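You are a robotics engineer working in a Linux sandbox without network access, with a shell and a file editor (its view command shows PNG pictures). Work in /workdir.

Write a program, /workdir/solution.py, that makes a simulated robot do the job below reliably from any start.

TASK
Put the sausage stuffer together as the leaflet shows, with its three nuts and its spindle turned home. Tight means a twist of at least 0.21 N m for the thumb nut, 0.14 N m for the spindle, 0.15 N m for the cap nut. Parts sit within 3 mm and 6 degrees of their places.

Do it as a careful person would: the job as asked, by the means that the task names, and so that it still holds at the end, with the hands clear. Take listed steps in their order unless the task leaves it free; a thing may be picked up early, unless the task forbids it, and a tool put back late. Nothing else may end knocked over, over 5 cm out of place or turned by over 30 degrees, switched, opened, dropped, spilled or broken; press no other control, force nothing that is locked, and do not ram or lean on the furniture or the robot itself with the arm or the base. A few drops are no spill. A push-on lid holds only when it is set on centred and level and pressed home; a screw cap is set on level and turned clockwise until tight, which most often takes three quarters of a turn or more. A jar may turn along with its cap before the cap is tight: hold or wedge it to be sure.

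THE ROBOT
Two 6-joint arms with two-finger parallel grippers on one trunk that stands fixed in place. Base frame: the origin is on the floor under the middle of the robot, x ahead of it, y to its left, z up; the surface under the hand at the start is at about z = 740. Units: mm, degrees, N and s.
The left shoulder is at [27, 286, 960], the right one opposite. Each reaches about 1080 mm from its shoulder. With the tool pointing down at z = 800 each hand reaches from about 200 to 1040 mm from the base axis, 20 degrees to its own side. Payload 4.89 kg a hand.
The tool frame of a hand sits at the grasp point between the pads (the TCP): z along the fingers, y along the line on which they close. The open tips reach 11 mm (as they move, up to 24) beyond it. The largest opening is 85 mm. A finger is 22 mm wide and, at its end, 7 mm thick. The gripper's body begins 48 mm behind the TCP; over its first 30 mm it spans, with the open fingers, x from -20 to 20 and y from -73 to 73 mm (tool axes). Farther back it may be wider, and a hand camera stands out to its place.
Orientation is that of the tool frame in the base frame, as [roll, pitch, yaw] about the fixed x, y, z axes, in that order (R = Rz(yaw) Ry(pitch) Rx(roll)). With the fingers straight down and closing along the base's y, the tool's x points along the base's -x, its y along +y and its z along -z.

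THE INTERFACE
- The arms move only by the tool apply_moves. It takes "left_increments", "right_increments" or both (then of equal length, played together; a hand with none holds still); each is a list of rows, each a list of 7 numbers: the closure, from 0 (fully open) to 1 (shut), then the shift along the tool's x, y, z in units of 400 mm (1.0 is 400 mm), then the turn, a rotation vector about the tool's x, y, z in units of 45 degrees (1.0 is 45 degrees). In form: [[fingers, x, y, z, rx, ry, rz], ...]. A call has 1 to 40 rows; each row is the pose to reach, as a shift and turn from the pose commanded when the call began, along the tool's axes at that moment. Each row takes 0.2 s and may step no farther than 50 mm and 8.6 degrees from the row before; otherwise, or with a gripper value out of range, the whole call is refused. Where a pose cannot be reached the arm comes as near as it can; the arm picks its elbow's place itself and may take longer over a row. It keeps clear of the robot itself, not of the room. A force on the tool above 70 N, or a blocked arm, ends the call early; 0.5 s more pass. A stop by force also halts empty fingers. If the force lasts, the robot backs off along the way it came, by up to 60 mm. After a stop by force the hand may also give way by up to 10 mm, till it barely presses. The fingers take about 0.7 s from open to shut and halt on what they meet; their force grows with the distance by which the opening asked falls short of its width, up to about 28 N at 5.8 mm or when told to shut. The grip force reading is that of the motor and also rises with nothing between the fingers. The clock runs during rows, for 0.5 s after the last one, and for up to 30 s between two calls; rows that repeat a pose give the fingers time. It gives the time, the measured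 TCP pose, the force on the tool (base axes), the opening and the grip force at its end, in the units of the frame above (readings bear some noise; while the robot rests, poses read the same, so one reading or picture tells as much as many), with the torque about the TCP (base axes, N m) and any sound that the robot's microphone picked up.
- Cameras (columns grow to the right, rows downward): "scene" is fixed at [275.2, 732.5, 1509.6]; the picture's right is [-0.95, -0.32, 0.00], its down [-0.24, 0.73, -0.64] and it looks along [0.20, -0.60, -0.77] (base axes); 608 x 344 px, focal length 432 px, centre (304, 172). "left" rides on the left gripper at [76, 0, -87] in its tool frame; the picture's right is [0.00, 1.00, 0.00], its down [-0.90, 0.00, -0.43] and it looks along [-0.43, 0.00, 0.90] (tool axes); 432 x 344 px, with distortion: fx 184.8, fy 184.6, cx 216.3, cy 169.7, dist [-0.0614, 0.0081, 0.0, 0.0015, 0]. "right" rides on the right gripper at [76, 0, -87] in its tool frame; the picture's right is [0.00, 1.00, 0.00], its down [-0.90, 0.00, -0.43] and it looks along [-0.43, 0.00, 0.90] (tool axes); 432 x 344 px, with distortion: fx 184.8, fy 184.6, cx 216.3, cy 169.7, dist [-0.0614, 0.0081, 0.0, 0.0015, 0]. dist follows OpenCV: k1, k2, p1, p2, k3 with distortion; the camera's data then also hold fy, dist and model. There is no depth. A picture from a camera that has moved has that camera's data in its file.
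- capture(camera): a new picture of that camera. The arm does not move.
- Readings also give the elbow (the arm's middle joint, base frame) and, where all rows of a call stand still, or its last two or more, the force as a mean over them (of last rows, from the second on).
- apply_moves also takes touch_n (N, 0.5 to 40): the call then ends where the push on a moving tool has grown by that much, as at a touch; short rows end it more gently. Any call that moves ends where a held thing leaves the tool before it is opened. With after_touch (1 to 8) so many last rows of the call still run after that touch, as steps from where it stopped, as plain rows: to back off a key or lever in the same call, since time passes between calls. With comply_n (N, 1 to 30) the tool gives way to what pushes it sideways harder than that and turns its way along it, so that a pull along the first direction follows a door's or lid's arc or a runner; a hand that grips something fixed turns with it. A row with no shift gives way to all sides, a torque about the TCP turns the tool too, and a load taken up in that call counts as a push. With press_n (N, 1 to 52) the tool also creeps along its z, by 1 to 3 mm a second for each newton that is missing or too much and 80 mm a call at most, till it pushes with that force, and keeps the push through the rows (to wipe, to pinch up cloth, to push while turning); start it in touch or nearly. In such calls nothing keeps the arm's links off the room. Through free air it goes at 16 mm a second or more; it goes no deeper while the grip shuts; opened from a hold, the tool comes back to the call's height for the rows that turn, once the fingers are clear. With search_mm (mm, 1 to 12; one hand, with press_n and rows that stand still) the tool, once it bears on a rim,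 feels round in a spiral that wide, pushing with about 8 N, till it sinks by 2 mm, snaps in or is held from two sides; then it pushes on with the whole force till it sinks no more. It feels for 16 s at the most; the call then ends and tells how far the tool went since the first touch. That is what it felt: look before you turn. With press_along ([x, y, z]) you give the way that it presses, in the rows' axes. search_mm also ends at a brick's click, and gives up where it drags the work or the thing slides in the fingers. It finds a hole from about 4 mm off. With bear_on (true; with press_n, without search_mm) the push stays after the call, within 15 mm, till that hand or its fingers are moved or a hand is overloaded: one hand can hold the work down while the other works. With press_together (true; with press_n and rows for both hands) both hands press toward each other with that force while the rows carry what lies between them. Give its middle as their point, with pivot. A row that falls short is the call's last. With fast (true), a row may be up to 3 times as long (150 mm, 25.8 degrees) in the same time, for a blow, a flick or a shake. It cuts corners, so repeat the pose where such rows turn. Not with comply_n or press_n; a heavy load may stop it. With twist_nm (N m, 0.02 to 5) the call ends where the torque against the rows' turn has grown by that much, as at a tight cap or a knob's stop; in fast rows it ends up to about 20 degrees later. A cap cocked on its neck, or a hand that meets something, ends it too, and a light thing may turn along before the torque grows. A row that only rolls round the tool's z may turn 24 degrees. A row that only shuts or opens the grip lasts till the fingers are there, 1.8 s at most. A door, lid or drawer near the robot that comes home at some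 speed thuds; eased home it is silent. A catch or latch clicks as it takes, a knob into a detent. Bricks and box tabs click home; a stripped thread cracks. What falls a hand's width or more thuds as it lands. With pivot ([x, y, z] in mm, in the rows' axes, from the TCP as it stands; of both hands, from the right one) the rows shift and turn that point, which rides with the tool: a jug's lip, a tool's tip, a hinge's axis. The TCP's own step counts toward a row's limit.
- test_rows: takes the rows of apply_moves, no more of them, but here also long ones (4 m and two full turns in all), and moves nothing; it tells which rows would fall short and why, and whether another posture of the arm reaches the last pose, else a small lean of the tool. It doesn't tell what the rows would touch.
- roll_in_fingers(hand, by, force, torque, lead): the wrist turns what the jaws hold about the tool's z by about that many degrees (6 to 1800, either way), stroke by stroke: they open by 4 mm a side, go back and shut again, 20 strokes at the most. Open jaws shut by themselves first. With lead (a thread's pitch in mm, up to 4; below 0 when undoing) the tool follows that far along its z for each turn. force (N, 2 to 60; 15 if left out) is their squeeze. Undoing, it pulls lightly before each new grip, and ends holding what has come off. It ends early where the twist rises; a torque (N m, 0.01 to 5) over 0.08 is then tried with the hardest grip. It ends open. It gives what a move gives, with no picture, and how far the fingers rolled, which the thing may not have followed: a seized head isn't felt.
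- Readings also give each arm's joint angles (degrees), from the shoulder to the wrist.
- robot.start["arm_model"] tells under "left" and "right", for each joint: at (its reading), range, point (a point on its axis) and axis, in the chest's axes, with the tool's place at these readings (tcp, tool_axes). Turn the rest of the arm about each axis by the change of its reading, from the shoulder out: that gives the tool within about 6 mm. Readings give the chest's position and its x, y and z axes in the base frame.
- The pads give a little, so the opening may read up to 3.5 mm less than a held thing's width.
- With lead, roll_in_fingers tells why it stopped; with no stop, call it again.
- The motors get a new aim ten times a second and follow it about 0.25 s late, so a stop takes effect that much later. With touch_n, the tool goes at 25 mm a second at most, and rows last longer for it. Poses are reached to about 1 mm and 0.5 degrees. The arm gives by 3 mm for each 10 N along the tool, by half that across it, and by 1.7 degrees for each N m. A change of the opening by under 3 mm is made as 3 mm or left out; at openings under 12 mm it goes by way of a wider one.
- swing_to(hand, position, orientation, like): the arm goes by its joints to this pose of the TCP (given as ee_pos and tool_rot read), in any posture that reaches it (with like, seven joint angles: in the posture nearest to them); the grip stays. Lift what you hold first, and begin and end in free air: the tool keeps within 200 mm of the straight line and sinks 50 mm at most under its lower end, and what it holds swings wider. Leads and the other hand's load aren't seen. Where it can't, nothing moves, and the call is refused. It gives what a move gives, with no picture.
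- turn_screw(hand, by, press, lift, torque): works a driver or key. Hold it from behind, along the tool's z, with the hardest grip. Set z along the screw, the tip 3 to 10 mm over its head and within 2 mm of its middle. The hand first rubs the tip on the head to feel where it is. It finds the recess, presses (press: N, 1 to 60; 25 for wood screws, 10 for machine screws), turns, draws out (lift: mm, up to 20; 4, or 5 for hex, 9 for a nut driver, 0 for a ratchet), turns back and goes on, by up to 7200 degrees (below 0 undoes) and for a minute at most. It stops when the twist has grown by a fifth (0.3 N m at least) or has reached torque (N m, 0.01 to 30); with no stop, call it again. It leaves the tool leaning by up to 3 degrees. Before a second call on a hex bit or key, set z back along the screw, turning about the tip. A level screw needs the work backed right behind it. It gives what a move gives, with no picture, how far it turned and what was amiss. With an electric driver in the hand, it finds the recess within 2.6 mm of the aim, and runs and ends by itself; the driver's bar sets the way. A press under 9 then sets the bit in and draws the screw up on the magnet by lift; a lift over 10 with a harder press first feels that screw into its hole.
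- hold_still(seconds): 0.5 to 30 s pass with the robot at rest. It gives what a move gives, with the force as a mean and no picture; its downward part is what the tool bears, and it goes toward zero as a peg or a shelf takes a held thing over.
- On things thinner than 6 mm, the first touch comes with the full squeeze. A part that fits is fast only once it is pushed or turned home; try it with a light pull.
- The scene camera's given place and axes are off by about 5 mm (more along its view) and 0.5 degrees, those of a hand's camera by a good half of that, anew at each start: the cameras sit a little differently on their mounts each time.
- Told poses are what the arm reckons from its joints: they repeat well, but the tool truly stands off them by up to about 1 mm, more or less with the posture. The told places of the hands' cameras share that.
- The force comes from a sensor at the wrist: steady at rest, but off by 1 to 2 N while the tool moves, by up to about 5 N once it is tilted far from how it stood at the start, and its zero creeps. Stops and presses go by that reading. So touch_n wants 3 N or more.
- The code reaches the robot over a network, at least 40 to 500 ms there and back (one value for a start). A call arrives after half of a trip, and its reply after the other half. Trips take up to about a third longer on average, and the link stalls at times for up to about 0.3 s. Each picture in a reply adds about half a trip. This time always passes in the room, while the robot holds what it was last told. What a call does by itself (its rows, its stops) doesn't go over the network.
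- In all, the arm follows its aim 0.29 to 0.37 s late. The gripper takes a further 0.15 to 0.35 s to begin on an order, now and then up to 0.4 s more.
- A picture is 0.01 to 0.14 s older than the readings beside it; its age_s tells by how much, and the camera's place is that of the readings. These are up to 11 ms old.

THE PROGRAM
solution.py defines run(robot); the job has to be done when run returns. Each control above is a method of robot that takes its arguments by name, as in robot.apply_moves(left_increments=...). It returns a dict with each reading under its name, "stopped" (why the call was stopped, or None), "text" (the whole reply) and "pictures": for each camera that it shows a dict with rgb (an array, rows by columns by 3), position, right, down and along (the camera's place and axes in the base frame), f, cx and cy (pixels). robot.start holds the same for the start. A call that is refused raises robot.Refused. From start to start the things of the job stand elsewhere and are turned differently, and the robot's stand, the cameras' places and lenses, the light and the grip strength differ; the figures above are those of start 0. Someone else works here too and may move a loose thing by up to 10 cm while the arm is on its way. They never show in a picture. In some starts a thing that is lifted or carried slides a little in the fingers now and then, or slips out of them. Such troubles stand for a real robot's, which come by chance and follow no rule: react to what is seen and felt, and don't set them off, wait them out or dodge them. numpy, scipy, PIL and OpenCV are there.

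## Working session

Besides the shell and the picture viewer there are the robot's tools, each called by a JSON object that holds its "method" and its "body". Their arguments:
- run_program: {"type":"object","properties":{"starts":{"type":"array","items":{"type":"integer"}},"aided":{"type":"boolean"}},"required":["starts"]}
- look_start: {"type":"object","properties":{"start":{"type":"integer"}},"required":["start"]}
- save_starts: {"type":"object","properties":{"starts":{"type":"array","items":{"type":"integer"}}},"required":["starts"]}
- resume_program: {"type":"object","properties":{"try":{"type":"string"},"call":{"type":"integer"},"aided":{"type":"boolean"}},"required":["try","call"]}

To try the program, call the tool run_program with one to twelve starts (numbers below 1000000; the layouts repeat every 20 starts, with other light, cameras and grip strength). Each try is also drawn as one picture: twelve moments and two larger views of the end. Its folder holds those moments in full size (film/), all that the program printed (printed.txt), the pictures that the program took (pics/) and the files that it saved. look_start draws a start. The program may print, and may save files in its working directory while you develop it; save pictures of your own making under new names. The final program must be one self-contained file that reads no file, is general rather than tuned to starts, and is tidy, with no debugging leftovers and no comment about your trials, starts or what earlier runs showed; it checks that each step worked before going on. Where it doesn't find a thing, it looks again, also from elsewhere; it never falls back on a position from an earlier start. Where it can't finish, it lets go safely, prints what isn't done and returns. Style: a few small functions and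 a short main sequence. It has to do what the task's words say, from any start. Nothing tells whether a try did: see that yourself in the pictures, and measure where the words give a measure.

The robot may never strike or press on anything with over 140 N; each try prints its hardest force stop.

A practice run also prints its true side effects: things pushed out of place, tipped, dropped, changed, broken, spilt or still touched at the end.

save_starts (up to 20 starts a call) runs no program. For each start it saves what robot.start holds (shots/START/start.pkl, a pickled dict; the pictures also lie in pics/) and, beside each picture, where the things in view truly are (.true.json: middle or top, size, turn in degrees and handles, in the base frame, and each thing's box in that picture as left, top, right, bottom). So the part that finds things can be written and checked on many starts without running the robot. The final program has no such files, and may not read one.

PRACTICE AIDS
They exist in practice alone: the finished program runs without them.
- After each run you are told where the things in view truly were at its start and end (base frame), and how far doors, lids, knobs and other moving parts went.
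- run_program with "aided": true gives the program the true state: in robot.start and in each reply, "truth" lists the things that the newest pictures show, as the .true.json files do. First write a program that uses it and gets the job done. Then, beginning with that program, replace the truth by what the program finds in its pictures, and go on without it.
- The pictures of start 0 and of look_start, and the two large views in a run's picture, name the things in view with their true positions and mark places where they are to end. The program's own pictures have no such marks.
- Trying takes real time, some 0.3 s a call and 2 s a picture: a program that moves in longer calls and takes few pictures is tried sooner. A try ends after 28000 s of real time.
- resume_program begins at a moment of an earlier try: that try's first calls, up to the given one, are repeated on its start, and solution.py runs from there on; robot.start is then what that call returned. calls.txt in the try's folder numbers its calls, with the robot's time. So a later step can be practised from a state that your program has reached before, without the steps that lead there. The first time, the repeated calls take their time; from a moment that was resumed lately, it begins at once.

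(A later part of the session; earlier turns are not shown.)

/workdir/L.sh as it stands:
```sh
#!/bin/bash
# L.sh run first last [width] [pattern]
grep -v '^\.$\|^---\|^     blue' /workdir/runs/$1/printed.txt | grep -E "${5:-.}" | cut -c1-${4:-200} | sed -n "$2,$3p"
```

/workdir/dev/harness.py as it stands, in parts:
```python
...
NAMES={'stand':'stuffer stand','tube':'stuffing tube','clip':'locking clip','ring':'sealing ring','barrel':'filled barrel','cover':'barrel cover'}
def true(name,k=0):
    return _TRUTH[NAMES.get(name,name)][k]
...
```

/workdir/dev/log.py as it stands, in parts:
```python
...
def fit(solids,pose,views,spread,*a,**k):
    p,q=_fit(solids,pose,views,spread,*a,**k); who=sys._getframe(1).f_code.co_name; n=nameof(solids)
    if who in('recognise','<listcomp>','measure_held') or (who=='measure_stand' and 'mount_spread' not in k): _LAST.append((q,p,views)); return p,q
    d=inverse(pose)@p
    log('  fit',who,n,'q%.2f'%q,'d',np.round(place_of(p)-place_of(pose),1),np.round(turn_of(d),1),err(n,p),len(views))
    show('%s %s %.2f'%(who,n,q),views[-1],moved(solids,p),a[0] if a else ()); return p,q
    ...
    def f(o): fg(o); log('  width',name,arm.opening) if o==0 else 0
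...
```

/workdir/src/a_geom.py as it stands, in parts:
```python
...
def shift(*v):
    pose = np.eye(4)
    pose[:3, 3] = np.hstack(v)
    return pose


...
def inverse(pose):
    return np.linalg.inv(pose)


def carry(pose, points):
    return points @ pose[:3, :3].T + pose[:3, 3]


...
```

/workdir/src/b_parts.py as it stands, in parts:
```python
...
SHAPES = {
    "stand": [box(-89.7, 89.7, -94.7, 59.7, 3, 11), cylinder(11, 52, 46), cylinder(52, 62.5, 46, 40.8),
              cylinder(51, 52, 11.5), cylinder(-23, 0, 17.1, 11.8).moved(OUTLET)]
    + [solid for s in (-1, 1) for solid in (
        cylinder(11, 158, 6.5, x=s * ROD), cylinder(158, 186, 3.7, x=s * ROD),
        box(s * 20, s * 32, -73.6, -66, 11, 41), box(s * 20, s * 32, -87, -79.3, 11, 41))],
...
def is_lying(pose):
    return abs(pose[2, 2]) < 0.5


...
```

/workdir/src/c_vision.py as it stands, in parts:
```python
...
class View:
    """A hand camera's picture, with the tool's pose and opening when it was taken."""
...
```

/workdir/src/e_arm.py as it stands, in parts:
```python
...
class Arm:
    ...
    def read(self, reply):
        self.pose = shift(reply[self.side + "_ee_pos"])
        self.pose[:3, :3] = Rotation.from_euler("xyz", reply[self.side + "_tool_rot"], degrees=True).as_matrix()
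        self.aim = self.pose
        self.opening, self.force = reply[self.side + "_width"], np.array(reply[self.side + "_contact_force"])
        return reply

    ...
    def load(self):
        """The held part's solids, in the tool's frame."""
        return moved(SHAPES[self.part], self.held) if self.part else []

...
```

```bash
cd /workdir && sed -i 's/cut -c1-/sed -E "s,; the commanded pose is now the measured one,,; s,stopped in row [0-9]+ .[a-z]+ hand.: ,,; s,it sank and bears again. or is held from two sides,SANK,; s,the (left|right) tool went since the first touch:,went,; s, t=\\[[^]]*\\],,; s, +, ,g" | cut -c1-/' L.sh && cat L.sh | tail -1; ./L.sh 019_start2 5 200 170 | grep -v "grip \|width\|DONE\|stand_in_place stand q0.[5-9]. d \[ \?-\?[01]\." | awk 'NR<=14 || (NR>=32 && NR<=150)' | cut -c1-165 | head -125
```

```text
grep -v '^\.$\|^---\|^     blue' /workdir/runs/$1/printed.txt | grep -E "${5:-.}" | sed -E "s,; the commanded pose is now the measured one,,; s,stopped in row [0-9]+ .[a-z]+ hand.: ,,; s,it sank and bears again. or is held from two sides,SANK,; s,the (left|right) tool went since the first touch:,went,; s, t=\[[^]]*\],,; s, +, ,g" | cut -c1-${4:-200} | sed -n "$2,$3p"
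[45 126s] recognise tube 0.43 [522. 195. 762.] [-0.51 0.85 -0.1 ] err[-0.4 1. -0.3] tilt13 | 0.43 [522. 195. 762.] [-0.51 0.85 -0.1 ] err[-0.4 1. -0.3] tilt13 | 0.43
[53 150s] fit grasp tube q0.78 d [-0.3 0.2 -1. ] [ 0. 0.1 -0. ] err[-0.6 1.2 -1.4] tilt13 1
[58 163s] held tube q0.40 [-0.3 0.1 3.2] [-0. -2.9 0. ] best q0.64 [5. 0. 1.5] [-0. 0.1 0. ] err[ 2.6 -5.7 -1.8] tilt10 w 17.6
 #59 apply left {'touch_n': 7} p=[485.0, -49.0, 805.8] f=[-0.2, 0.4, -0.2] w=17.6 :: touch
something is in the left hand's way
 #62 apply left {'touch_n': 4} p=[502.7, 223.5, 779.0] f=[0.2, 0.0, 0.5] w=17.6 :: touch
[84 227s] survey [array([-2.64, -0.21, 3.85, -0.15, 0.03, -0.04]), array([-0.48, -0.84, 0.25, 0.21, -0.1 , 0.04])]
[92 276s] recognise tube 0.23 [483. 288. 762.] [ 0.38 -0.92 -0.1 ] err[-0.1 -0.8 -0.3] tilt34 | 0.23 [483. 288. 762.] [ 0.38 -0.92 -0.11] err[-0.1 -0.8 -0.2] tilt34 
[99 295s] fit grasp tube q0.68 d [ 0. -0.1 -0.4] [ 0. -0. -0.] err[-0. -0.9 -0.6] tilt34 1
[103 302s] held tube q0.69 [-0.5 0.3 1.3] [0. 0.1 0.3] err[-0.1 -0.9 0. ] tilt34 w 17.6
[108 317s] held tube q0.77 [-0.5 0.2 1.5] [-0. -0.1 0.1] err[ 0.3 -0.3 -0.9] tilt34 w 17.6
 #109 apply left {'touch_n': 5} p=[476.6, -32.7, 791.8] f=[1.2, -1.6, 0.0] w=17.2 :: touch
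[109 321s] push_in True left [ 0.7 -0.5 -0.4] angle -31 gap 20.6
 #110 apply left {'press_n': 10} p=[476.9, -32.5, 792.2] f=[6.3, -9.6, -1.8] w=17.2 :: 
[177 465s] fit check_seat ring q0.72 d [ 0.6 -0.8 0.9] [-6.7 -2.8 -0. ] err[0.1 0.4 1.4] tilt0 2
[180 473s] fit check_seat ring q0.83 d [ 0.4 -0.4 -1.1] [-0.3 -0.6 0. ] err[ 0. 0.5 -0.6] tilt0 3
[180 473s] STEP 3 barrel
[188 490s] recognise barrel 0.39 [500. 385. 743.] [0. 0. 1.] err[-0.3 0. -0.2] tilt0 | 0.01 [513. 419. 743.] [0. 0. 1.] err[13.1 34.2 -0. ] tilt0
[195 505s] fit grasp barrel q0.60 d [ 0.1 0.4 -0.3] [ 0.2 0.2 -0. ] err[-0.3 0.3 -0.5] tilt0 1
[199 514s] held barrel q0.68 [0.4 0.1 0.3] [-0. 0.3 0. ] err[-0.6 -0.2 -1. ] tilt1 w 79.9
[204 526s] held barrel q0.73 [0.8 0.1 0.1] [-0.1 0.5 0. ] err[ 0.4 -0.2 -0.5] tilt1 w 79.9
 #205 apply left {'touch_n': 5} p=[427.6, 75.0, 864.9] f=[0.5, 0.8, -2.5] w=79.9 :: touch
[205 529s] push_in True left [0.6 0.2 0.4] angle 7 gap 22.5
 #206 apply left {'press_n': 10} p=[427.6, 75.0, 864.8] f=[-1.2, 1.6, 5.1] w=79.9 :: 
[210 536s] fit check_seat barrel q0.65 d [-2.8 -0.3 -1.5] [ 0.5 1.8 -0. ] err[-0.8 -0.1 -1. ] tilt0 1
[215 546s] fit check_seat barrel q0.66 d [-0.1 0.1 -0.8] [ 0.1 -0.2 -0. ] err[ 0.5 0. -0.3] tilt0 2
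[215 546s] STEP 4 piston
[225 570s] recognise piston 0.46 [ 323. -154. 744.] [0. 0. 1.] err[ 0.2 -0.5 -0.1] tilt0 | 0.03 [ 413. -143. 737.] [0. 0. 1.] err[90.3 10.3 -6.7] tilt0
[232 586s] fit grasp piston q0.64 d [ 0.2 0. -0.5] [ 0.1 0. -0. ] err[ 0.4 -0.5 -0.5] tilt0 1
[236 593s] held piston q0.69 [-0.9 0.2 1.1] [ 0.1 -1.1 0. ] err[-0.1 -0.5 0.3] tilt1 w 22.0
[241 603s] held piston q0.71 [-0.4 0.2 0.7] [ 0.1 -1. 0. ] err[ 0.6 -0.2 -0.5] tilt0 w 22.0
 #242 apply right {'touch_n': 5} p=[429.2, 74.4, 896.2] f=[0.6, 0.1, 1.2] w=22.0 :: touch
[242 606s] push_in True left [0. 0.5 0.1] angle -2 gap 4.8
 #243 apply right {'press_n': 10} p=[429.2, 74.5, 896.2] f=[-1.3, -1.6, 9.6] w=22.0 :: 
[247 613s] fit check_seat piston q0.57 d [-0.5 -1.3 0.9] [-1.3 -1.2 0. ] err[-1. -1.3 0.9] tilt0 1
[247 613s] STEP 5 cover
[256 636s] recognise cover 0.56 [ 513. -144. 744.] [0. 0. 1.] err[-0. -0.5 -0.2] tilt0 | 0.04 [420. -12. 755.] [0. 0. 1.] err[-93.1 132.1 11. ] tilt0
 #259 apply right {'touch_n': 7} p=[512.3, -144.6, 785.5] f=[0.2, 0.5, 1.9] w=56.4 :: touch
something is in the right hand's way
[279 681s] survey [array([-2.64, -0.21, 3.85, -0.15, 0.03, -0.04]), array([-0.48, -0.84, 0.25, 0.21, -0.1 , 0.04])]
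[287 720s] recognise cover 0.55 [ 516. -175. 744.] [0. 0. 1.] err[ 0.5 -0.6 -0.5] tilt0 | 0.06 [414. -3. 745.] [0. 0. 1.] err[-102.1 170.7 1. ] tilt0
[294 736s] fit grasp cover q0.60 d [-0.3 -0. -0. ] [-0.1 -0.1 0. ] err[ 0.3 -0.6 -0.5] tilt0 1
[298 744s] held cover q0.63 [0. 0.1 0.3] [-0. -0.2 0. ] err[ 0.4 -0.2 -0.1] tilt1 w 38.8
[303 754s] held cover q0.58 [ 0.3 0. -0.1] [ 0. 0.4 -0. ] err[ 0.6 0. -0.6] tilt0 w 38.8
 #304 apply right {'touch_n': 5} p=[427.9, 74.4, 910.0] f=[0.9, 1.0, 0.7] w=38.8 :: touch
[304 757s] push_in True left [0.7 0. 0.8] angle -2 gap 8.3
 #305 apply right {'press_n': 10} p=[427.9, 74.5, 909.9] f=[-0.8, -1.1, 9.2] w=38.8 :: 
[309 763s] fit check_seat cover q0.73 d [-1. -0.2 -0.6] [-0.5 1.2 -0. ] err[ 0.3 -0.3 -0.6] tilt0 1
[309 763s] STEP 6 yoke
[316 781s] recognise yoke 0.70 [ 472. -307. 743.] [0. 0. 1.] err[ 0.4 -0.3 -1.3] tilt0 | 0.09 [ 404. -311. 743.] [0. 0. 1.] err[-68.4 -4.3 -1.1] tilt0
[323 798s] fit grasp yoke q0.84 d [ 0.1 -0.1 0.7] [-0. -0.1 -0.1] err[ 0.5 -0.4 -0.6] tilt0 1
[327 806s] held yoke q0.78 [-0.3 0.1 -0.1] [ 0. -0.5 0.2] err[-0.3 0.3 -1.3] tilt0 w 30.0
[330 810s] held yoke q0.79 [-0.3 0. -0.4] [ 0. -0.2 0.1] err[ 0.2 0. -1. ] tilt0 w 30.0
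 #331 apply right {'touch_n': 5} p=[428.5, 74.8, 928.3] f=[1.3, 0.9, -1.4] w=30.0 :: touch
[331 814s] push_in True left [ 0.4 -0.1 0.7] angle -17 gap 9.6
 #332 apply right {'press_n': 10} p=[428.6, 74.9, 928.2] f=[-0.6, -0.2, 7.9] w=30.0 :: 
[336 820s] fit check_seat yoke q0.76 d [ 0.6 0.1 -0.8] [-1.9 -0. -0.1] err[ 0.6 0.1 -0.8] tilt0 1
[336 820s] STEP 7 thumb nut
[343 837s] recognise thumb nut 0.65 [ 319. -249. 743.] [0. 0. 1.] err[-0. 0.1 -0.3] tilt0 | 0.62 [ 345. -346. 743.] [0. 0. 1.] err[ 0.6 -0.6 -0.5] tilt0
[348 851s] fit grasp thumb nut q0.68 d [ 0.1 0.4 -0.2] [-0.1 -0. -0. ] err[ 0.1 0.4 -0.5] tilt0 1
[352 860s] held thumb nut q0.77 [-0.6 0. 1.5] [-0. 1.6 0. ] err[ 0.9 0.5 -0.9] tilt0 w 29.3
[357 868s] held thumb nut q0.82 [-0. 0. 0.9] [ 0. 2.2 -0. ] err[ 0.2 0.4 -0.5] tilt0 w 29.3
 #358 apply right {'touch_n': 5} p=[488.9, 101.1, 951.7] f=[0.4, 0.2, 1.2] w=29.3 :: touch
[358 870s] push_in True left [0.4 0.2 0.5] angle -0 gap 16.1
 #359 apply right {'press_n': 4} p=[489.2, 101.9, 951.2] f=[2.7, 3.4, 2.5] w=29.3 :: 
 #360 apply right {'touch_n': 4} p=[489.2, 101.9, 951.2] f=[0.9, 0.7, 0.3] w=29.3 :: touch
 #363 roll_ right {'hand': 'right', 'by': 1800, 'lead': 1.25, 'torque': 0.3} p=[489.1, 101.4, 946.1] f=[0.6, 0.5, -0.2] w=44.4 :: fingers rolled: 1050.0 | strokes: 7
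 #366 roll_ right {'hand': 'right', 'by': 1800, 'lead': 1.25, 'torque': 0.3} p=[489.5, 101.3, 942.1] f=[0.1, 0.5, 0.6] w=44.4 :: fingers rolled: 997.0 | strokes: 8 |
[369 1029s] fit check_seat thumb nut q0.77 d [-0.3 0.4 -1.5] [3.1 1.6 0. ] err[ 0.4 -0.4 -2.1] tilt0 1
[369 1029s] STEP 8 thumb nut
[376 1046s] recognise thumb nut 0.45 [ 344. -345. 743.] [0. 0. 1.] err[ 0.3 0.2 -0.2] tilt0 | 0.03 [ 426. -213. 736.] [0. 0. 1.] err[ 81.9 131.8 -7.4] tilt0
[383 1063s] fit grasp thumb nut q0.77 d [ 0.5 0.1 -0.3] [-0.1 -0. -0. ] err[ 0.8 0.3 -0.4] tilt0 1
[387 1071s] held thumb nut q0.64 [-0.4 -0. 2.4] [-0. 1.2 0. ] err[0.6 0.1 1.5] tilt5 w 29.3
[392 1079s] held thumb nut q0.69 [-0.2 0.2 2.3] [-0. 1.1 0. ] err[ 0.6 -0.3 1.6] tilt4 w 29.3
 #393 apply right {'touch_n': 5} p=[369.5, 48.6, 953.3] f=[0.7, 1.0, 0.8] w=28.8 :: touch
[393 1082s] push_in True left [-0.1 0.1 -1.7] angle -4 gap 15.5
 #394 apply right {'press_n': 4} p=[369.0, 47.0, 952.7] f=[-0.6, -0.6, 6.2] w=28.8 :: 
 #395 apply right {'touch_n': 4} p=[369.0, 47.0, 952.7] f=[0.2, 0.3, 0.8] w=28.8 :: touch
 #398 roll_ right {'hand': 'right', 'by': 1800, 'lead': 1.25, 'torque': 0.3} p=[368.9, 48.1, 945.8] f=[0.3, 0.7, 0.6] w=44.4 :: fingers rolled: 1050.0 | strokes: 7
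 #401 roll_ right {'hand': 'right', 'by': 1800, 'lead': 1.25, 'torque': 0.3} p=[368.7, 47.8, 942.2] f=[0.0, 0.4, 0.3] w=44.4 :: fingers rolled: 997.0 | strokes: 8 | 
[404 1240s] fit check_seat thumb nut q0.81 d [ 0.6 -0.4 -1.7] [ 0.1 1.1 -0. ] err[ 1.4 -0.2 -2.2] tilt0 1
[404 1240s] STEP 9 spindle
[411 1255s] recognise spindle 0.25 [ 448. -288. 746.] [-0.68 0.73 0.1 ] err[ 1.3 1.7 -6.2] tilt83 | 0.25 [ 448. -288. 746.] [-0.68 0.73 0.09] err[ 1.5 1.6 -6.6] tilt
[419 1281s] fit grasp spindle q0.46 d [-0.4 -2.6 -0.3] [ 0.3 -0. -0. ] err[ 1.1 -0.7 -6.5] tilt83 1
[423 1290s] held spindle q0.57 [-0.1 0.1 -6.1] [0. 4.2 0.1] best q0.77 [ 0.7 0. -12.3] [ 0. 15.5 0. ] err[ 0.3 -0.3 -5.5] tilt89 w 13.2
[436 1319s] fit hand_over spindle q0.37 d [1.9 0.9 4.3] [-1.7 2. 0. ] err[ 0.5 6.7 -0.9] tilt44 2
[442 1329s] fit grasp spindle q0.30 d [-1.5 -1.1 0.9] [0.1 0.3 0. ] err[-0.9 5.8 -0.2] tilt44 1
[449 1345s] held spindle q0.64 [-1.6 0.8 5.5] [-0.8 1. 0. ] err[-2.4 -0.1 5.3] tilt4 w 26.7
[454 1354s] held spindle q0.60 [1.8 0.6 4.9] [-0.6 3.6 0. ] err[-2.5 0.4 5.1] tilt3 w 26.7
 #455 apply left {'touch_n': 5} p=[427.5, 76.0, 990.1] f=[-2.1, 1.4, 1.1] w=26.5 :: touch
 #456 apply left {'press_n': 9, 'search_mm': 2} p=[427.1, 76.2, 990.1] f=[0.5, 0.3, 0.3] w=26.5 :: went [-0.4, 0.2, 0.0] | SANK
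 #457 apply left {'touch_n': 5} p=[427.2, 76.2, 990.1] f=[-0.1, 0.5, 1.0] w=26.5 :: touch
 #458 apply left {'press_n': 9, 'search_mm': 4} p=[427.0, 76.3, 990.0] f=[0.8, 0.4, 0.3] w=26.5 :: went [-0.2, 0.1, 0.0] | SANK
 #459 apply left {'touch_n': 5} p=[427.0, 76.3, 990.0] f=[0.1, 0.5, 0.7] w=26.5 :: touch
[459 1371s] push_in False left [ 1.6 -1.3 -4.3] angle 7 gap 30.0
[463 1376s] held spindle q0.61 [0.5 0.1 1.4] [-0.2 0.2 0. ] best q0.69 [-2.5 0. 9.2] [-0.1 0.7 0. ] err[-1.8 0.5 6.6] tilt1 w 26.5
[468 1384s] held spindle q0.69 [-1.3 0.1 6.4] [-0.1 0.7 0. ] err[-1.3 1. 6.8] tilt1 w 26.5
 #469 apply left {'touch_n': 5} p=[427.4, 76.0, 992.3] f=[-2.7, 2.0, 0.8] w=26.5 :: touch
 #470 apply left {'press_n': 9, 'search_mm': 2} p=[427.0, 76.3, 992.3] f=[0.8, -0.8, 0.6] w=26.5 :: went [-0.4, 0.3, 0.0] | SANK
 #471 apply left {'touch_n': 5} p=[427.1, 76.2, 992.3] f=[-0.3, 0.3, 0.7] w=26.5 :: touch
 #472 apply left {'press_n': 9, 'search_mm': 4} p=[426.9, 76.4, 992.1] f=[0.8, 0.5, -0.2] w=26.5 :: went [-0.2, 0.1, 0.0] | SANK
 #473 apply left {'touch_n': 5} p=[426.9, 76.4, 992.1] f=[-0.3, 0.8, 1.2] w=26.5 :: touch
[473 1402s] push_in False left [ 1.7 -1.4 -6.4] angle 7 gap 30.0
[477 1406s] held spindle q0.56 [ 3.4 0. -0.9] [-0.1 0.6 0. ] best q0.71 [-0.9 -0.1 10.3] [-0. 0.1 0. ] err[-1.2 0.5 10.5] tilt1 w 25.6
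[482 1415s] held spindle q0.58 [ 3.2 -0. 0. ] [-0.1 0.9 0. ] best q0.69 [-1. -0.1 11.2] [ 0. 0.5 -0. ] err[-1.4 0.7 10.1] tilt1 w 25.6
 #483 apply left {'touch_n': 5} p=[429.5, 75.2, 999.6] f=[-0.1, 3.7, 3.2] w=12.0 :: touch
the spindle slipped out of the fingers
[493 1436s] fit stand_in_place stand q0.12 d [1.9 0.5 0. ] [0. 0. 0.1] err[ 39.1 -75.7 0. ] tilt0 1
[501 1456s] fit measure_stand stand q0.68 d [-0.3 -0.4 0. ] [ 0. 0. -0.2] err[0.8 0.2 0. ] tilt0 3
 #502 heard: thud
[512 1479s] fit stand_in_place stand q0.19 d [-0.6 0.8 0. ] [0. 0. 0.3] err[ 36.3 -75.1 0. ] tilt0 1
[520 1502s] fit measure_stand stand q0.71 d [-0.9 -5.2 0. ] [ 0. 0. -0.2] err[0.4 0.2 0. ] tilt0 3
[520 1502s] survey [array([-3.32, -0.41, 3.09, -0.28, 0.15, -0.01]), array([-0.11, -0.45, -0.16, 0.2 , -0.23, -0.07])]
[527 1541s] recognise spindle 0.25 [394. 575. 745.] [0.94 0.31 0.14] err[ 0.7 -0.4 -1.4] tilt83 | 0.25 [394. 575. 745.] [0.94 0.31 0.13] err[ 0.6 -0.4 -1.3] tilt83 |
[532 1558s] fit grasp spindle q0.51 d [-0.3 1.4 0.1] [0.7 0.1 0. ] err[ 0.6 0.4 -1.4] tilt83 1
[536 1567s] held spindle q0.69 [ 0.2 -0.2 -2.3] [0. 1.5 0.1] err[-0.4 0.1 -0.7] tilt91 w 13.2
[547 1591s] fit hand_over spindle q0.66 d [0.5 1. 1.8] [ 0.4 1. -0. ] err[-0.1 -0.7 0.9] tilt46 2
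[554 1603s] fit grasp spindle q0.58 d [ 0.2 0.1 -0.2] [ 0.2 -0.1 0. ] err[ 0. -0.5 0.8] tilt46 1
[561 1619s] held spindle q0.70 [-2.1 -0.4 3.2] [ 0.3 0.5 -0. ] err[ 0.6 -0.5 0.2] tilt0 w 27.6
[566 1628s] held spindle q0.70 [-1.8 -0.5 2.9] [ 0.4 0.4 -0. ] err[ 0.7 -0.1 0.5] tilt0 w 27.6
 #567 apply right {'touch_n': 5} p=[403.7, 152.3, 985.6] f=[0.8, 0.3, 1.4] w=27.6 :: touch
[567 1630s] push_in True left [-0.1 0.1 0.4] angle 0 gap 30.0
 #568 apply right {'press_n': 4} p=[403.7, 152.0, 985.0] f=[-0.3, 0.0, 4.0] w=27.6 :: 
 #569 apply right {'touch_n': 4} p=[403.7, 151.9, 985.0] f=[0.1, 0.0, 0.7] w=27.6 :: touch
 #572 roll_ right {'hand': 'right', 'by': 1800, 'lead': 2.0, 'torque': 0.22} p=[403.5, 152.4, 980.8] f=[0.6, 0.6, 0.4] w=41.6 :: fingers rolled: 1050.0 | strokes: 7
```

```bash
cd /workdir && ./L.sh 019_start4 1 16 170 'ring|#1[0-9][0-9]'; echo; ./L.sh 019_start6 1 12 230 'ring|#1[0-9][0-9]';  python3 - <<'P'
import pickle,glob,cv2,numpy as np
out=[]
for run,pat,n in(('019_start4','grasp ring',2),('019_start6','grasp ring',1),('019_start7','held ring',1),('019_start2','rec spindle',2),('019_start19','rec hand',1),('019_start19','held hand',1)):
    fs=[f for f in sorted(glob.glob('runs/%s/d*.pkl'%run)) if pickle.load(open(f,'rb'))['label'].startswith(pat)][:n]
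    out+=[cv2.imread(f[:-3]+'png') for f in fs]
cv2.imwrite('tmp/a.png',cv2.resize(np.vstack([np.hstack(out[:4]),np.hstack(out[4:8])]),None,fx=.9,fy=.9,interpolation=cv2.INTER_AREA))
P
```

```text
[99 224s] STEP 2 ring
[107 241s] recognise ring 0.81 [345. 486. 753.] [0. 0. 1.] err[0.4 0.7 1.5] tilt0 | 0.01 [299. 536. 751.] [0. 0. 1.] err[-46. 50.9 -0.3] tilt0
[107 241s] grip ring [ 0. -34.8 26. ] open 26.5 angle -45 gaps [ 7.5 9.2 10.8]
[112 253s] fit grasp ring q0.73 d [-0.5 0.2 -0.5] [-0. -0.1 -0. ] err[-0.1 0.9 1. ] tilt0 1
[113 255s] width ring 0.0
the fingers didn't get the ring
[142 333s] recognise ring 0.80 [345. 488. 753.] [0. 0. 1.] err[-0. 1.2 1.4] tilt0 | 0.01 [299. 537. 750.] [0. 0. 1.] err[-45.7 49.5 -1.5] tilt0
[142 333s] grip ring [ 0. -34.8 26. ] open 26.5 angle -46 gaps [ 7.1 9.5 10.7]
[149 350s] fit grasp ring q0.74 d [-0.6 0.1 -0.4] [-0. -0.1 -0. ] err[-0.6 1.2 1.1] tilt0 1
[150 352s] width ring 11.2
 #151 apply left {} p=[344.8, 522.1, 867.1] f=[0.8, -0.3, 0.6] w=0.0 :: the held thing left the tool
the ring slipped out of the fingers
[179 427s] recognise ring 0.79 [344. 485. 753.] [0. 0. 1.] err[0.7 0.2 1.3] tilt0 | 0.01 [300. 538. 750.] [0. 0. 1.] err[-43.3 52.6 -1.8] tilt0
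[179 427s] grip ring [ 0. -34.8 26. ] open 26.5 angle -46 gaps [ 7.1 9.4 10.5]
[186 442s] fit grasp ring q0.72 d [-0.5 0.3 -0.4] [ 0. -0.1 -0. ] err[0.3 0.6 0.9] tilt0 1
[187 444s] width ring 0.0

[99 250s] STEP 2 ring
[107 267s] recognise ring 0.83 [395. 585. 753.] [0. 0. 1.] err[-0.1 -0.1 1.3] tilt0 | 0.01 [346. 633. 752.] [0. 0. 1.] err[-49. 48.2 0.7] tilt0
[107 267s] grip ring [ 0. 34.8 26. ] open 26.5 angle -43 gaps [ 7.5 9.1 10.5]
[114 283s] fit grasp ring q0.61 d [-0.5 -0.4 -0.5] [-0. -0. -0.] err[-0.7 -0.6 0.8] tilt0 1
[115 286s] width ring 11.2
 #116 apply left {} p=[394.9, 549.5, 780.7] f=[-4.5, -4.6, 14.7] w=0.0 :: stops so far: 1, the hardest at 70 N | the force on the tool passed its limit at 70 N (the readings are from after the stop)
the ring slipped out of the fingers
[144 367s] recognise ring 0.80 [395. 587. 753.] [0. 0. 1.] err[0.1 0.1 1.1] tilt0 | 0.01 [349. 636. 747.] [0. 0. 1.] err[-46.4 48.7 -4. ] tilt0
[144 367s] grip ring [ 0. 34.8 26. ] open 26.5 angle -43 gaps [ 7.5 9. 10.4]
[149 382s] fit grasp ring q0.61 d [-0.9 -0.5 -0.3] [-0. -0. -0.] err[-0.7 -0.5 0.9] tilt0 1
 #150 apply left {} p=[395.2, 552.3, 780.9] f=[-1.7, -2.6, 4.7] w=0.0 :: stops so far: 2, the hardest at 70 N | the force on the tool passed its limit at 70 N (the readings are from after the stop)
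[150 384s] width ring 0.0
```

View /workdir/tmp/a.png

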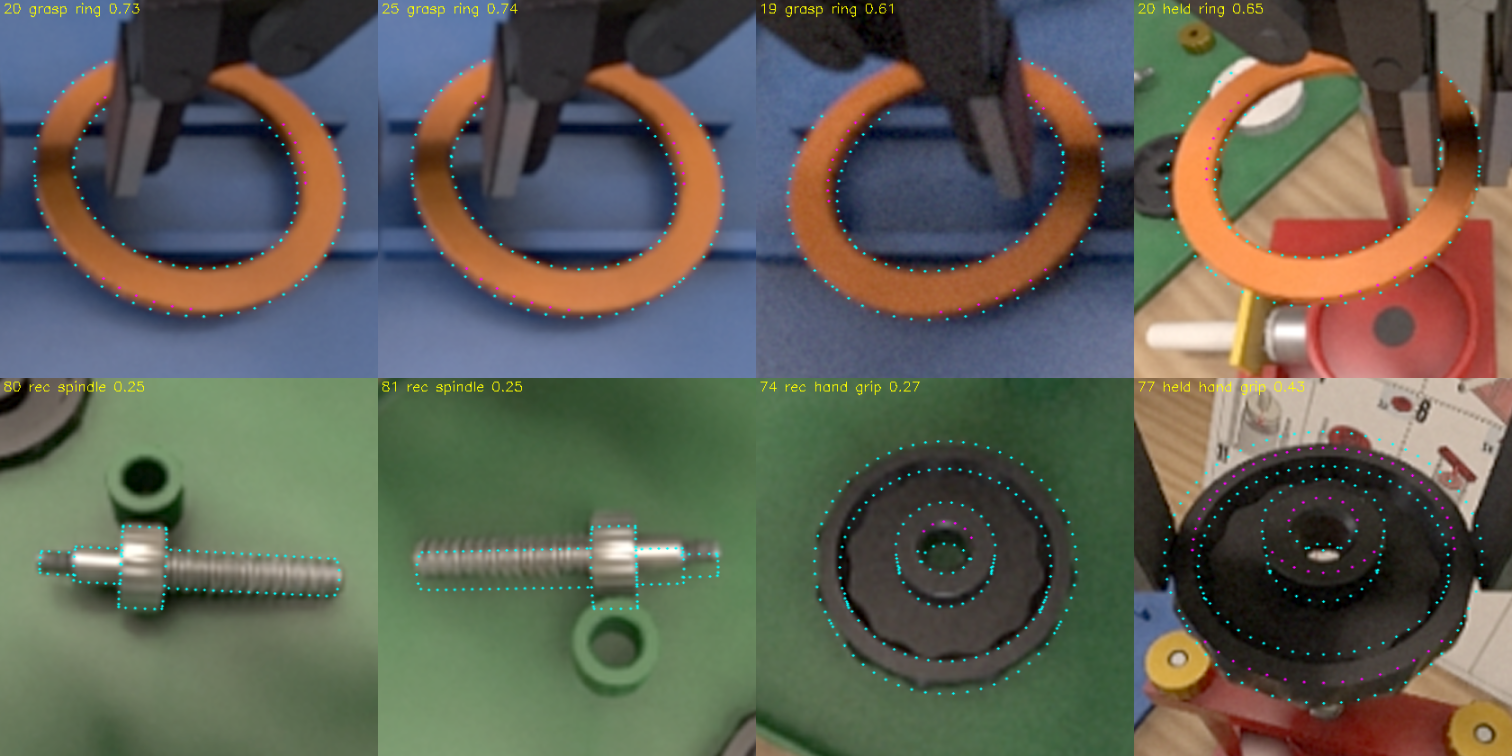

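```bash
cd /workdir && ls runs/019_start2/pics | sed -n '100,104p'; python3 - <<'P'
import json,glob
fs=sorted(glob.glob('runs/019_start2/pics/*.true.json')); print(len(fs), len(glob.glob('runs/019_start2/pics/*.png')))
seen=set()
for f in fs[::7]:
    d=json.load(open(f)); d=d if isinstance(d,list) else d
    for t in d:
        if t['name'] not in seen and t['name'] in('stuffing tube','spindle','thumb nut','hand grip','locking clip','piston','barrel cover','cap nut'): seen.add(t['name']); print(t)
P
du -sh runs | tail -1; df -h /workdir | tail -1
```

```text
220_left.png
224_left.json
224_left.png
231_left.json
231_left.png
0 146
993M	runs
/dev/vda        252G  2.4G   79G   3% /
```

```bash
cd /workdir && python3 - <<'P'
import json,glob
seen=set()
for f in sorted(glob.glob('shots/2/pics/*.true.json')):
    d=json.load(open(f))
    for t in (d if isinstance(d,list) else d['things']):
        if t['name'] not in seen and t['name'] in('stuffing tube','spindle','thumb nut','hand grip','locking clip','piston','barrel cover','cap nut','sealing ring'): seen.add(t['name']); print(t)
P
cat dev/off.py | head -40
```

```text
{'name': 'sealing ring', 'centre': [345.0, 385.0, 754.0], 'size': [80.0, 80.0, 5.0], 'yaw': -90.0, 'tilt': 0, 'foot_top_z': [752.0, 757.0], 'box': [413, -8, 441, 24]}
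{'name': 'piston', 'centre': [323.0, -153.0, 763.0], 'size': [73.0, 73.0, 38.0], 'yaw': -87.0, 'tilt': 0, 'foot_top_z': [744.0, 782.0], 'box': [81, -13, 121, 3]}
{'name': 'barrel cover', 'centre': [513.0, -144.0, 755.0], 'size': [86.0, 86.0, 22.0], 'yaw': -87.0, 'tilt': 0, 'foot_top_z': [744.0, 766.0], 'box': [101, 74, 148, 123]}
{'name': 'hand grip', 'centre': [416.0, -144.0, 752.0], 'size': [76.0, 76.0, 16.0], 'yaw': -87.0, 'tilt': 0, 'foot_top_z': [744.0, 760.0], 'box': [90, 12, 139, 65]}
{'name': 'stuffing tube', 'centre': [495.0, 239.0, 757.0], 'size': [32.0, 107.0, 32.0], 'yaw': -148.0, 'tilt': 13, 'foot_top_z': [733.0, 781.0], 'box': [303, 69, 363, 111]}
{'name': 'locking clip', 'centre': [345.0, 260.0, 773.0], 'size': [51.0, 5.0, 58.0], 'yaw': -90.0, 'tilt': 0, 'foot_top_z': [744.0, 802.0]}
{'name': 'thumb nut', 'centre': [319.0, -249.0, 750.0], 'size': [30.0, 30.0, 13.0], 'yaw': -87.0, 'tilt': 0, 'foot_top_z': [744.0, 757.0]}
{'name': 'spindle', 'centre': [412.0, -255.0, 756.0], 'size': [28.0, 28.0, 98.0], 'yaw': -100.0, 'tilt': 83, 'foot_top_z': [734.0, 778.0], 'box': [36, 13, 66, 66]}
{'name': 'cap nut', 'centre': [567.0, -226.0, 752.0], 'size': [27.0, 27.0, 17.0], 'yaw': 138.0, 'tilt': 0, 'foot_top_z': [744.0, 761.0], 'box': [82, 121, 99, 136]}
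"""offline helpers: exec the sources + harness"""
import glob,pickle,sys,os
for _f in sorted(glob.glob('/workdir/src/*.py'))+['/workdir/dev/harness.py']: exec(compile(open(_f).read(),_f,'exec'))
def _sol(d):
    s=Solid.__new__(Solid); s.__dict__.update(d); return s
def loadd(run,n):
    d=pickle.load(open(glob.glob('/workdir/runs/%s*/d%03d.pkl'%(run,n))[0],'rb')); v=View.__new__(View); v.__dict__.update(d['view'])
    v.smooth=cv2.GaussianBlur(np.sqrt(v.rgb.astype(np.float32)/255),(0,0),0.6); v.hand=[_sol(h) for h in d['hand']]
    return v,[_sol(h) for h in d['solids']],[_sol(h) for h in d['others']]
def loadp(f,mount):
    d=pickle.load(open(f,'rb')); T=shift(d['p']); T[:3,:3]=d['R']
    return View(d['pic'],np.array(mount,float),T,moved(hand_solids(d.get('w',85))[:-2],T))
def mont(ims,cols,out='/workdir/tmp/a.png'):
    w=max(i.shape[1] for i in ims);h=max(i.shape[0] for i in ims); cols=min(cols,len(ims))
    W=np.zeros((h*((len(ims)+cols-1)//cols),w*cols,3),np.uint8)
    for k,i in enumerate(ims): W[(k//cols)*h:(k//cols)*h+i.shape[0],(k%cols)*w:(k%cols)*w+i.shape[1]]=i
    cv2.imwrite(out,W[:,:,::-1])
def fitdims(build,x0,sig,views,reaches=(4,3,2,1.5,1.5,1.2)):
    """build(x,k) -> solids in the world for view k"""
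    x=np.array(x0,float); x0=x.copy(); sig=np.array(sig,float)
    for reach in reaches:
        M=[]
        for k,v in enumerate(views):
            S=build(x,k); eye=place_of(v.camera()); pts,along,w=visible_edges(v,S,())
            found,normal,cl=nearest_edges(v,v.pixels(pts),along,reach); M.append((pts,found,normal,w*cl))
        def res(x):
            out=[]
            for k,(v,(pts,found,normal,w)) in enumerate(zip(views,M)):
                allp=np.vstack([s.edges(place_of(v.camera())) for s in build(x,k)])[:,:3]
                i=np.linalg.norm(allp[None]-pts[:,None],axis=2).argmin(1); d=allp[i]-pts; d[np.linalg.norm(d,axis=1)>0.01]=0
                out.append(((v.pixels(pts+d)-found)*normal).sum(1))
            return np.hstack(out)
        W=np.hstack([m[3] for m in M]); r=res(x); J=np.column_stack([(res(x+e*1e-4)-r)/1e-4 for e in np.eye(len(x))]); dx=0*x
        for it in range(8):
            w=W/(1+((r+J@dx)/(0.4*reach))**2)**2; H=J.T@(J*w[:,None])+np.diag(.3/sig**2); dx=-np.linalg.solve(H,J.T@(w*r)+.3*(x-x0)/sig**2)
        x=x+dx
    e=r+J@dx; return x,np.sqrt((w*e*e).sum()/w.sum())
```

```bash
cd /workdir && cat > dev/ds.py <<'P'
"""datasets from logged runs"""
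exec(open('/workdir/dev/off.py').read())
import json,re
TN={**NAMES}
CEN={'stand':[0,-17.5,93],'tube':[0,0,53.3],'spindle':[0,0,49],'clip':[0,0,29],'ring':[0,0,2.5],'barrel':[0,0,42.5],'piston':[0,0,19],'cover':[0,0,11],'yoke':[0,0,8],'thumb nut':[0,0,6.5],'hand grip':[0,0,8],'cap nut':[0,0,8.5]}
def mkview(d):
    v=d['view']; pic=dict(rgb=v['rgb'],f=v['focal'][0],fy=v['focal'][1],cx=v['centre'][0]+.5,cy=v['centre'][1]+.5,dist=v['lens'])
    opening=2*abs((inverse(v['tool'])@d['hand'][0]['pose'])[1,3])-7
    return View(pic,v['mount'].copy(),v['tool'],opening),opening
def entries(runs,kind):
    """(run, name, dict, pose, err) for logged pictures of a kind: held, rec, grasp, check_seat"""
    for run in sorted(sum([glob.glob('/workdir/runs/%s*'%r) for r in runs],[])):
        pat={'held':r'\]\s+held (.+?) q','rec':r'\]\s+recognise (.+?) \d','grasp':r'fit grasp (.+?) q','check_seat':r'fit check_seat (.+?) q'}[kind]
        lines=[l for l in open(run+'/printed.txt') if re.search(pat,l)]
        ds=[(f,d) for f in sorted(glob.glob(run+'/d*.pkl')) for d in [pickle.load(open(f,'rb'))] if d['label'].startswith(kind+' ')]
        if kind=='rec': ds=[(ds[i][0],[ds[i][1],ds[i+1][1]]) for i in range(0,len(ds)-1,2)]
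        else: ds=[(f,[d]) for f,d in ds]
        assert len(ds)==len(lines),(run,len(ds),len(lines))
        for (f,dd),l in zip(ds,lines):
            name=re.search(pat,l).group(1); m=re.search(r'err\[([^]]*)\] tilt(\d+)',l)
            if not m: continue
            pose=dd[0]['solids'][0]['pose']@inverse(SHAPES0[name][0].pose)
            yield f[len('/workdir/runs/'):-4],name,dd,pose,np.array(m.group(1).split(),float),int(m.group(2))
SHAPES0=dict(SHAPES)
P
cat > tmp/t_rec.py <<'P'
exec(open('/workdir/dev/ds.py').read())
import collections
E=[e for e in entries(['017','019'],'rec') if np.abs(e[4]).max()<8 and e[5] not in (108,)]
def variant(k):
    def f(rgb):
        r=np.sqrt(rgb.astype(np.float32)/255); lum=r.mean(2,keepdims=True)
        if k==0: x=r
        elif k==1: x=0.6*lum+2*(r-lum)
        elif k==2: x=0.5*lum+(r-lum)/(lum+0.15)*1.6
        elif k==3: x=0.3*lum+(r-lum)/(lum+0.15)*2
        return cv2.GaussianBlur(x.astype(np.float32),(0,0),0.6)
    return f
for k in range(4):
    R=collections.defaultdict(list)
    for f,name,dd,pose,err,tilt in E:
        views=[mkview(d)[0] for d in dd]
        for v in views: v.smooth=variant(k)(v.rgb)
        truec=carry(pose,np.array(CEN[name],float))-err
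        for off in ([0,0,0],[2,-2,3],[-2,1,-4]):
            t=6 if is_lying(pose) else 1e-3
            p,q=fit(SHAPES[name],shift(off-err)@pose,views,[6,6,4,t,t,5])
            R[name].append([*(carry(p,np.array(CEN[name],float))-truec),q])
    print('variant',k)
    for n,r in R.items():
        r=np.array(r); print('  %-10s n%3d xy rms %.2f max %.1f  z mean %5.2f sd %.2f max %.1f  q %.2f'%(n,len(r),np.sqrt((r[:,:2]**2).sum(1).mean()),np.abs(r[:,:2]).max(),r[:,2].mean(),r[:,2].std(),np.abs(r[:,2]).max(),r[:,3].mean()))
P
time python3 tmp/t_rec.py
```

```text
variant 0
  tube       n 36 xy rms 0.92 max 1.2  z mean -0.20 sd 0.69 max 1.7  q 0.78
  clip       n 33 xy rms 1.15 max 2.9  z mean -1.31 sd 3.59 max 16.4  q 0.70
  ring       n 57 xy rms 0.64 max 1.2  z mean  1.23 sd 0.75 max 2.3  q 0.83
  barrel     n  9 xy rms 0.65 max 1.2  z mean -2.23 sd 2.08 max 5.2  q 0.51
  piston     n  6 xy rms 0.81 max 1.0  z mean -0.30 sd 0.20 max 0.5  q 0.67
  cover      n  9 xy rms 0.80 max 0.9  z mean -0.38 sd 0.13 max 0.5  q 0.72
  yoke       n  6 xy rms 0.70 max 0.6  z mean -1.03 sd 0.26 max 1.3  q 0.89
  thumb nut  n 12 xy rms 0.90 max 1.2  z mean -0.18 sd 0.12 max 0.4  q 0.74
  spindle    n  9 xy rms 1.63 max 3.3  z mean -2.33 sd 3.89 max 7.9  q 0.54
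  hand grip  n  9 xy rms 1.09 max 1.6  z mean -1.65 sd 0.58 max 2.6  q 0.56
  cap nut    n  6 xy rms 0.85 max 1.2  z mean  0.20 sd 0.40 max 0.6  q 0.80
variant 1
  tube       n 36 xy rms 0.95 max 1.2  z mean -0.07 sd 0.72 max 1.9  q 0.77
  clip       n 33 xy rms 1.03 max 3.7  z mean -0.75 sd 2.22 max 11.4  q 0.73
  ring       n 57 xy rms 0.64 max 1.2  z mean  1.00 sd 0.86 max 2.7  q 0.92
  barrel     n  9 xy rms 0.85 max 1.9  z mean -1.29 sd 2.09 max 5.2  q 0.50
  piston     n  6 xy rms 0.81 max 1.0  z mean -0.19 sd 0.20 max 0.4  q 0.63
  cover      n  9 xy rms 0.78 max 0.9  z mean -0.24 sd 0.12 max 0.4  q 0.70
  yoke       n  6 xy rms 0.70 max 0.6  z mean -0.94 sd 0.26 max 1.2  q 0.87
  thumb nut  n 12 xy rms 1.04 max 1.5  z mean  0.48 sd 0.22 max 1.0  q 0.74
  spindle    n  9 xy rms 1.48 max 3.2  z mean -1.41 sd 3.21 max 6.9  q 0.53
  hand grip  n  9 xy rms 1.05 max 1.5  z mean -1.37 sd 0.37 max 2.1  q 0.56
  cap nut    n  6 xy rms 0.95 max 1.1  z mean  1.02 sd 0.54 max 1.6  q 0.79
variant 2
  tube       n 36 xy rms 0.98 max 1.3  z mean  0.12 sd 0.77 max 2.2  q 0.72
  clip       n 33 xy rms 1.03 max 3.6  z mean -0.11 sd 3.62 max 18.4  q 0.71
  ring       n 57 xy rms 0.65 max 1.2  z mean  0.94 sd 0.92 max 2.7  q 0.88
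  barrel     n  9 xy rms 0.83 max 2.0  z mean -1.36 sd 2.27 max 5.8  q 0.51
  piston     n  6 xy rms 0.84 max 1.0  z mean  0.03 sd 0.21 max 0.3  q 0.62
  cover      n  9 xy rms 0.73 max 0.8  z mean -0.10 sd 0.11 max 0.2  q 0.68
  yoke       n  6 xy rms 0.77 max 0.7  z mean -1.07 sd 0.27 max 1.4  q 0.79
  thumb nut  n 12 xy rms 0.97 max 1.4  z mean  1.55 sd 0.17 max 1.8  q 0.73
  spindle    n  9 xy rms 1.33 max 2.8  z mean -0.60 sd 2.81 max 6.5  q 0.55
  hand grip  n  9 xy rms 1.11 max 1.3  z mean -1.55 sd 0.39 max 2.2  q 0.58
  cap nut    n  6 xy rms 1.20 max 1.2  z mean  2.41 sd 0.44 max 3.0  q 0.72
variant 3
  tube       n 36 xy rms 1.04 max 1.9  z mean  0.60 sd 0.69 max 2.3  q 0.65
  clip       n 33 xy rms 0.88 max 2.1  z mean  0.16 sd 3.63 max 18.8  q 0.69
  ring       n 57 xy rms 0.65 max 1.2  z mean  0.91 sd 0.93 max 2.7  q 0.88
  barrel     n  9 xy rms 0.61 max 1.3  z mean -1.56 sd 2.93 max 6.4  q 0.51
  piston     n  6 xy rms 0.92 max 1.1  z mean  0.55 sd 0.29 max 0.9  q 0.59
  cover      n  9 xy rms 0.71 max 0.8  z mean  0.08 sd 0.15 max 0.3  q 0.67
  yoke       n  6 xy rms 0.78 max 0.8  z mean -1.07 sd 0.28 max 1.4  q 0.77
  thumb nut  n 12 xy rms 0.99 max 1.4  z mean  2.22 sd 0.62 max 3.3  q 0.73
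  spindle    n  9 xy rms 1.00 max 1.2  z mean -2.13 sd 1.72 max 4.1  q 0.57
  hand grip  n  9 xy rms 1.08 max 1.2  z mean -1.55 sd 0.31 max 2.0  q 0.55
  cap nut    n  6 xy rms 1.02 max 1.2  z mean  3.14 sd 0.80 max 4.1  q 0.64
real	0m36.926s
user	0m36.456s
sys	0m0.372s
```

```bash
cd /workdir && ./L.sh 019_start2 1 12 200 'hand grip|#60[0-9]'; ./L.sh 019_start19 1 6 200 'hand grip'; python3 - <<'P'
import pickle,glob,cv2,numpy as np
out=[]
for run,pat,n in(('019_start2','rec hand',2),('019_start2','grasp hand',1),('019_start2','held hand',1),('019_start2','check_seat hand',1),('019_start2','held thumb',3)):
    fs=[f for f in sorted(glob.glob('runs/%s/d*.pkl'%run)) if pickle.load(open(f,'rb'))['label'].startswith(pat)][:n]
    out+=[cv2.imread(f[:-3]+'png') for f in fs]
cv2.imwrite('tmp/a.png',cv2.resize(np.vstack([np.hstack(out[:4]),np.hstack(out[4:8])]),None,fx=.9,fy=.9,interpolation=cv2.INTER_AREA))
P
```

```text
[580 1792s] STEP 10 hand grip
[587 1809s] recognise hand grip 0.30 [ 417. -141. 747.] [0. 0. 1.] err[0.2 1.6 2.8] tilt0 | 0.01 [ 402. -116. 745.] [0. 0. 1.] err[-15. 26.5 1.2] tilt0
[587 1809s] grip hand grip [ 0. 0. 16.8] open 85 angle -6 gaps [ 7.9 8.6 12.6]
[594 1826s] fit grasp hand grip q0.46 d [-1.4 -1.8 -0.9] [-0.4 -0.1 -0. ] err[-1.2 -0.2 1.8] tilt0 1
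[595 1829s] width hand grip 74.3
[598 1835s] held hand grip q0.50 [2. 0.2 1.4] [ 0.1 0.8 -0. ] err[0.2 0.2 3.5] tilt1 w 74.3
[603 1843s] held hand grip q0.53 [2. 0.2 1.6] [ 0.1 0.7 -0. ] err[-0. 0.1 3.7] tilt0 w 74.3
 #604 apply right {'touch_n': 5} p=[403.8, 151.7, 983.6] f=[0.1, -0.4, 1.8] w=74.3 :: touch
 #605 apply right {'press_n': 9, 'search_mm': 2} p=[403.3, 152.7, 983.8] f=[0.6, -0.9, 1.3] w=74.3 :: went [-0.4, 0.9, 0.0] | SANK
 #606 apply right {'touch_n': 5} p=[403.3, 152.7, 983.8] f=[0.3, -0.2, 1.1] w=74.3 :: touch
 #607 apply right {'press_n': 9, 'search_mm': 4} p=[402.8, 151.7, 983.2] f=[11.2, 6.1, 6.7] w=74.3 :: went [-0.5, -1.0, -0.4]
 #608 apply right {'touch_n': 5} p=[402.7, 151.9, 983.0] f=[0.6, 1.0, 1.0] w=74.3 :: touch
[355 1113s] STEP 10 hand grip
[363 1134s] recognise hand grip 0.27 [573. -81. 747.] [0. 0. 1.] err[-1.9 1.6 3.5] tilt0 | 0.01 [698. -67. 746.] [0. 0. 1.] err[123.2 16.4 1.9] tilt0
[363 1134s] grip hand grip [ 0. 0. 16.8] open 85 angle -6 gaps [ 8.4 9.3 13.3]
[370 1150s] fit grasp hand grip q0.36 d [-0.9 -1.7 -1.6] [-0.5 0.1 -0. ] err[-2.8 -0.1 1.9] tilt0 1
[371 1152s] width hand grip 75.9
[374 1157s] held hand grip q0.43 [-0.9 -0. 0.5] [-0. -7.7 -0. ] best q0.51 [ 1.3 -0. 2.6] [ 0. 0.9 -0. ] err[-0.6 -0.7 3.2] tilt1 w 75.9
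```

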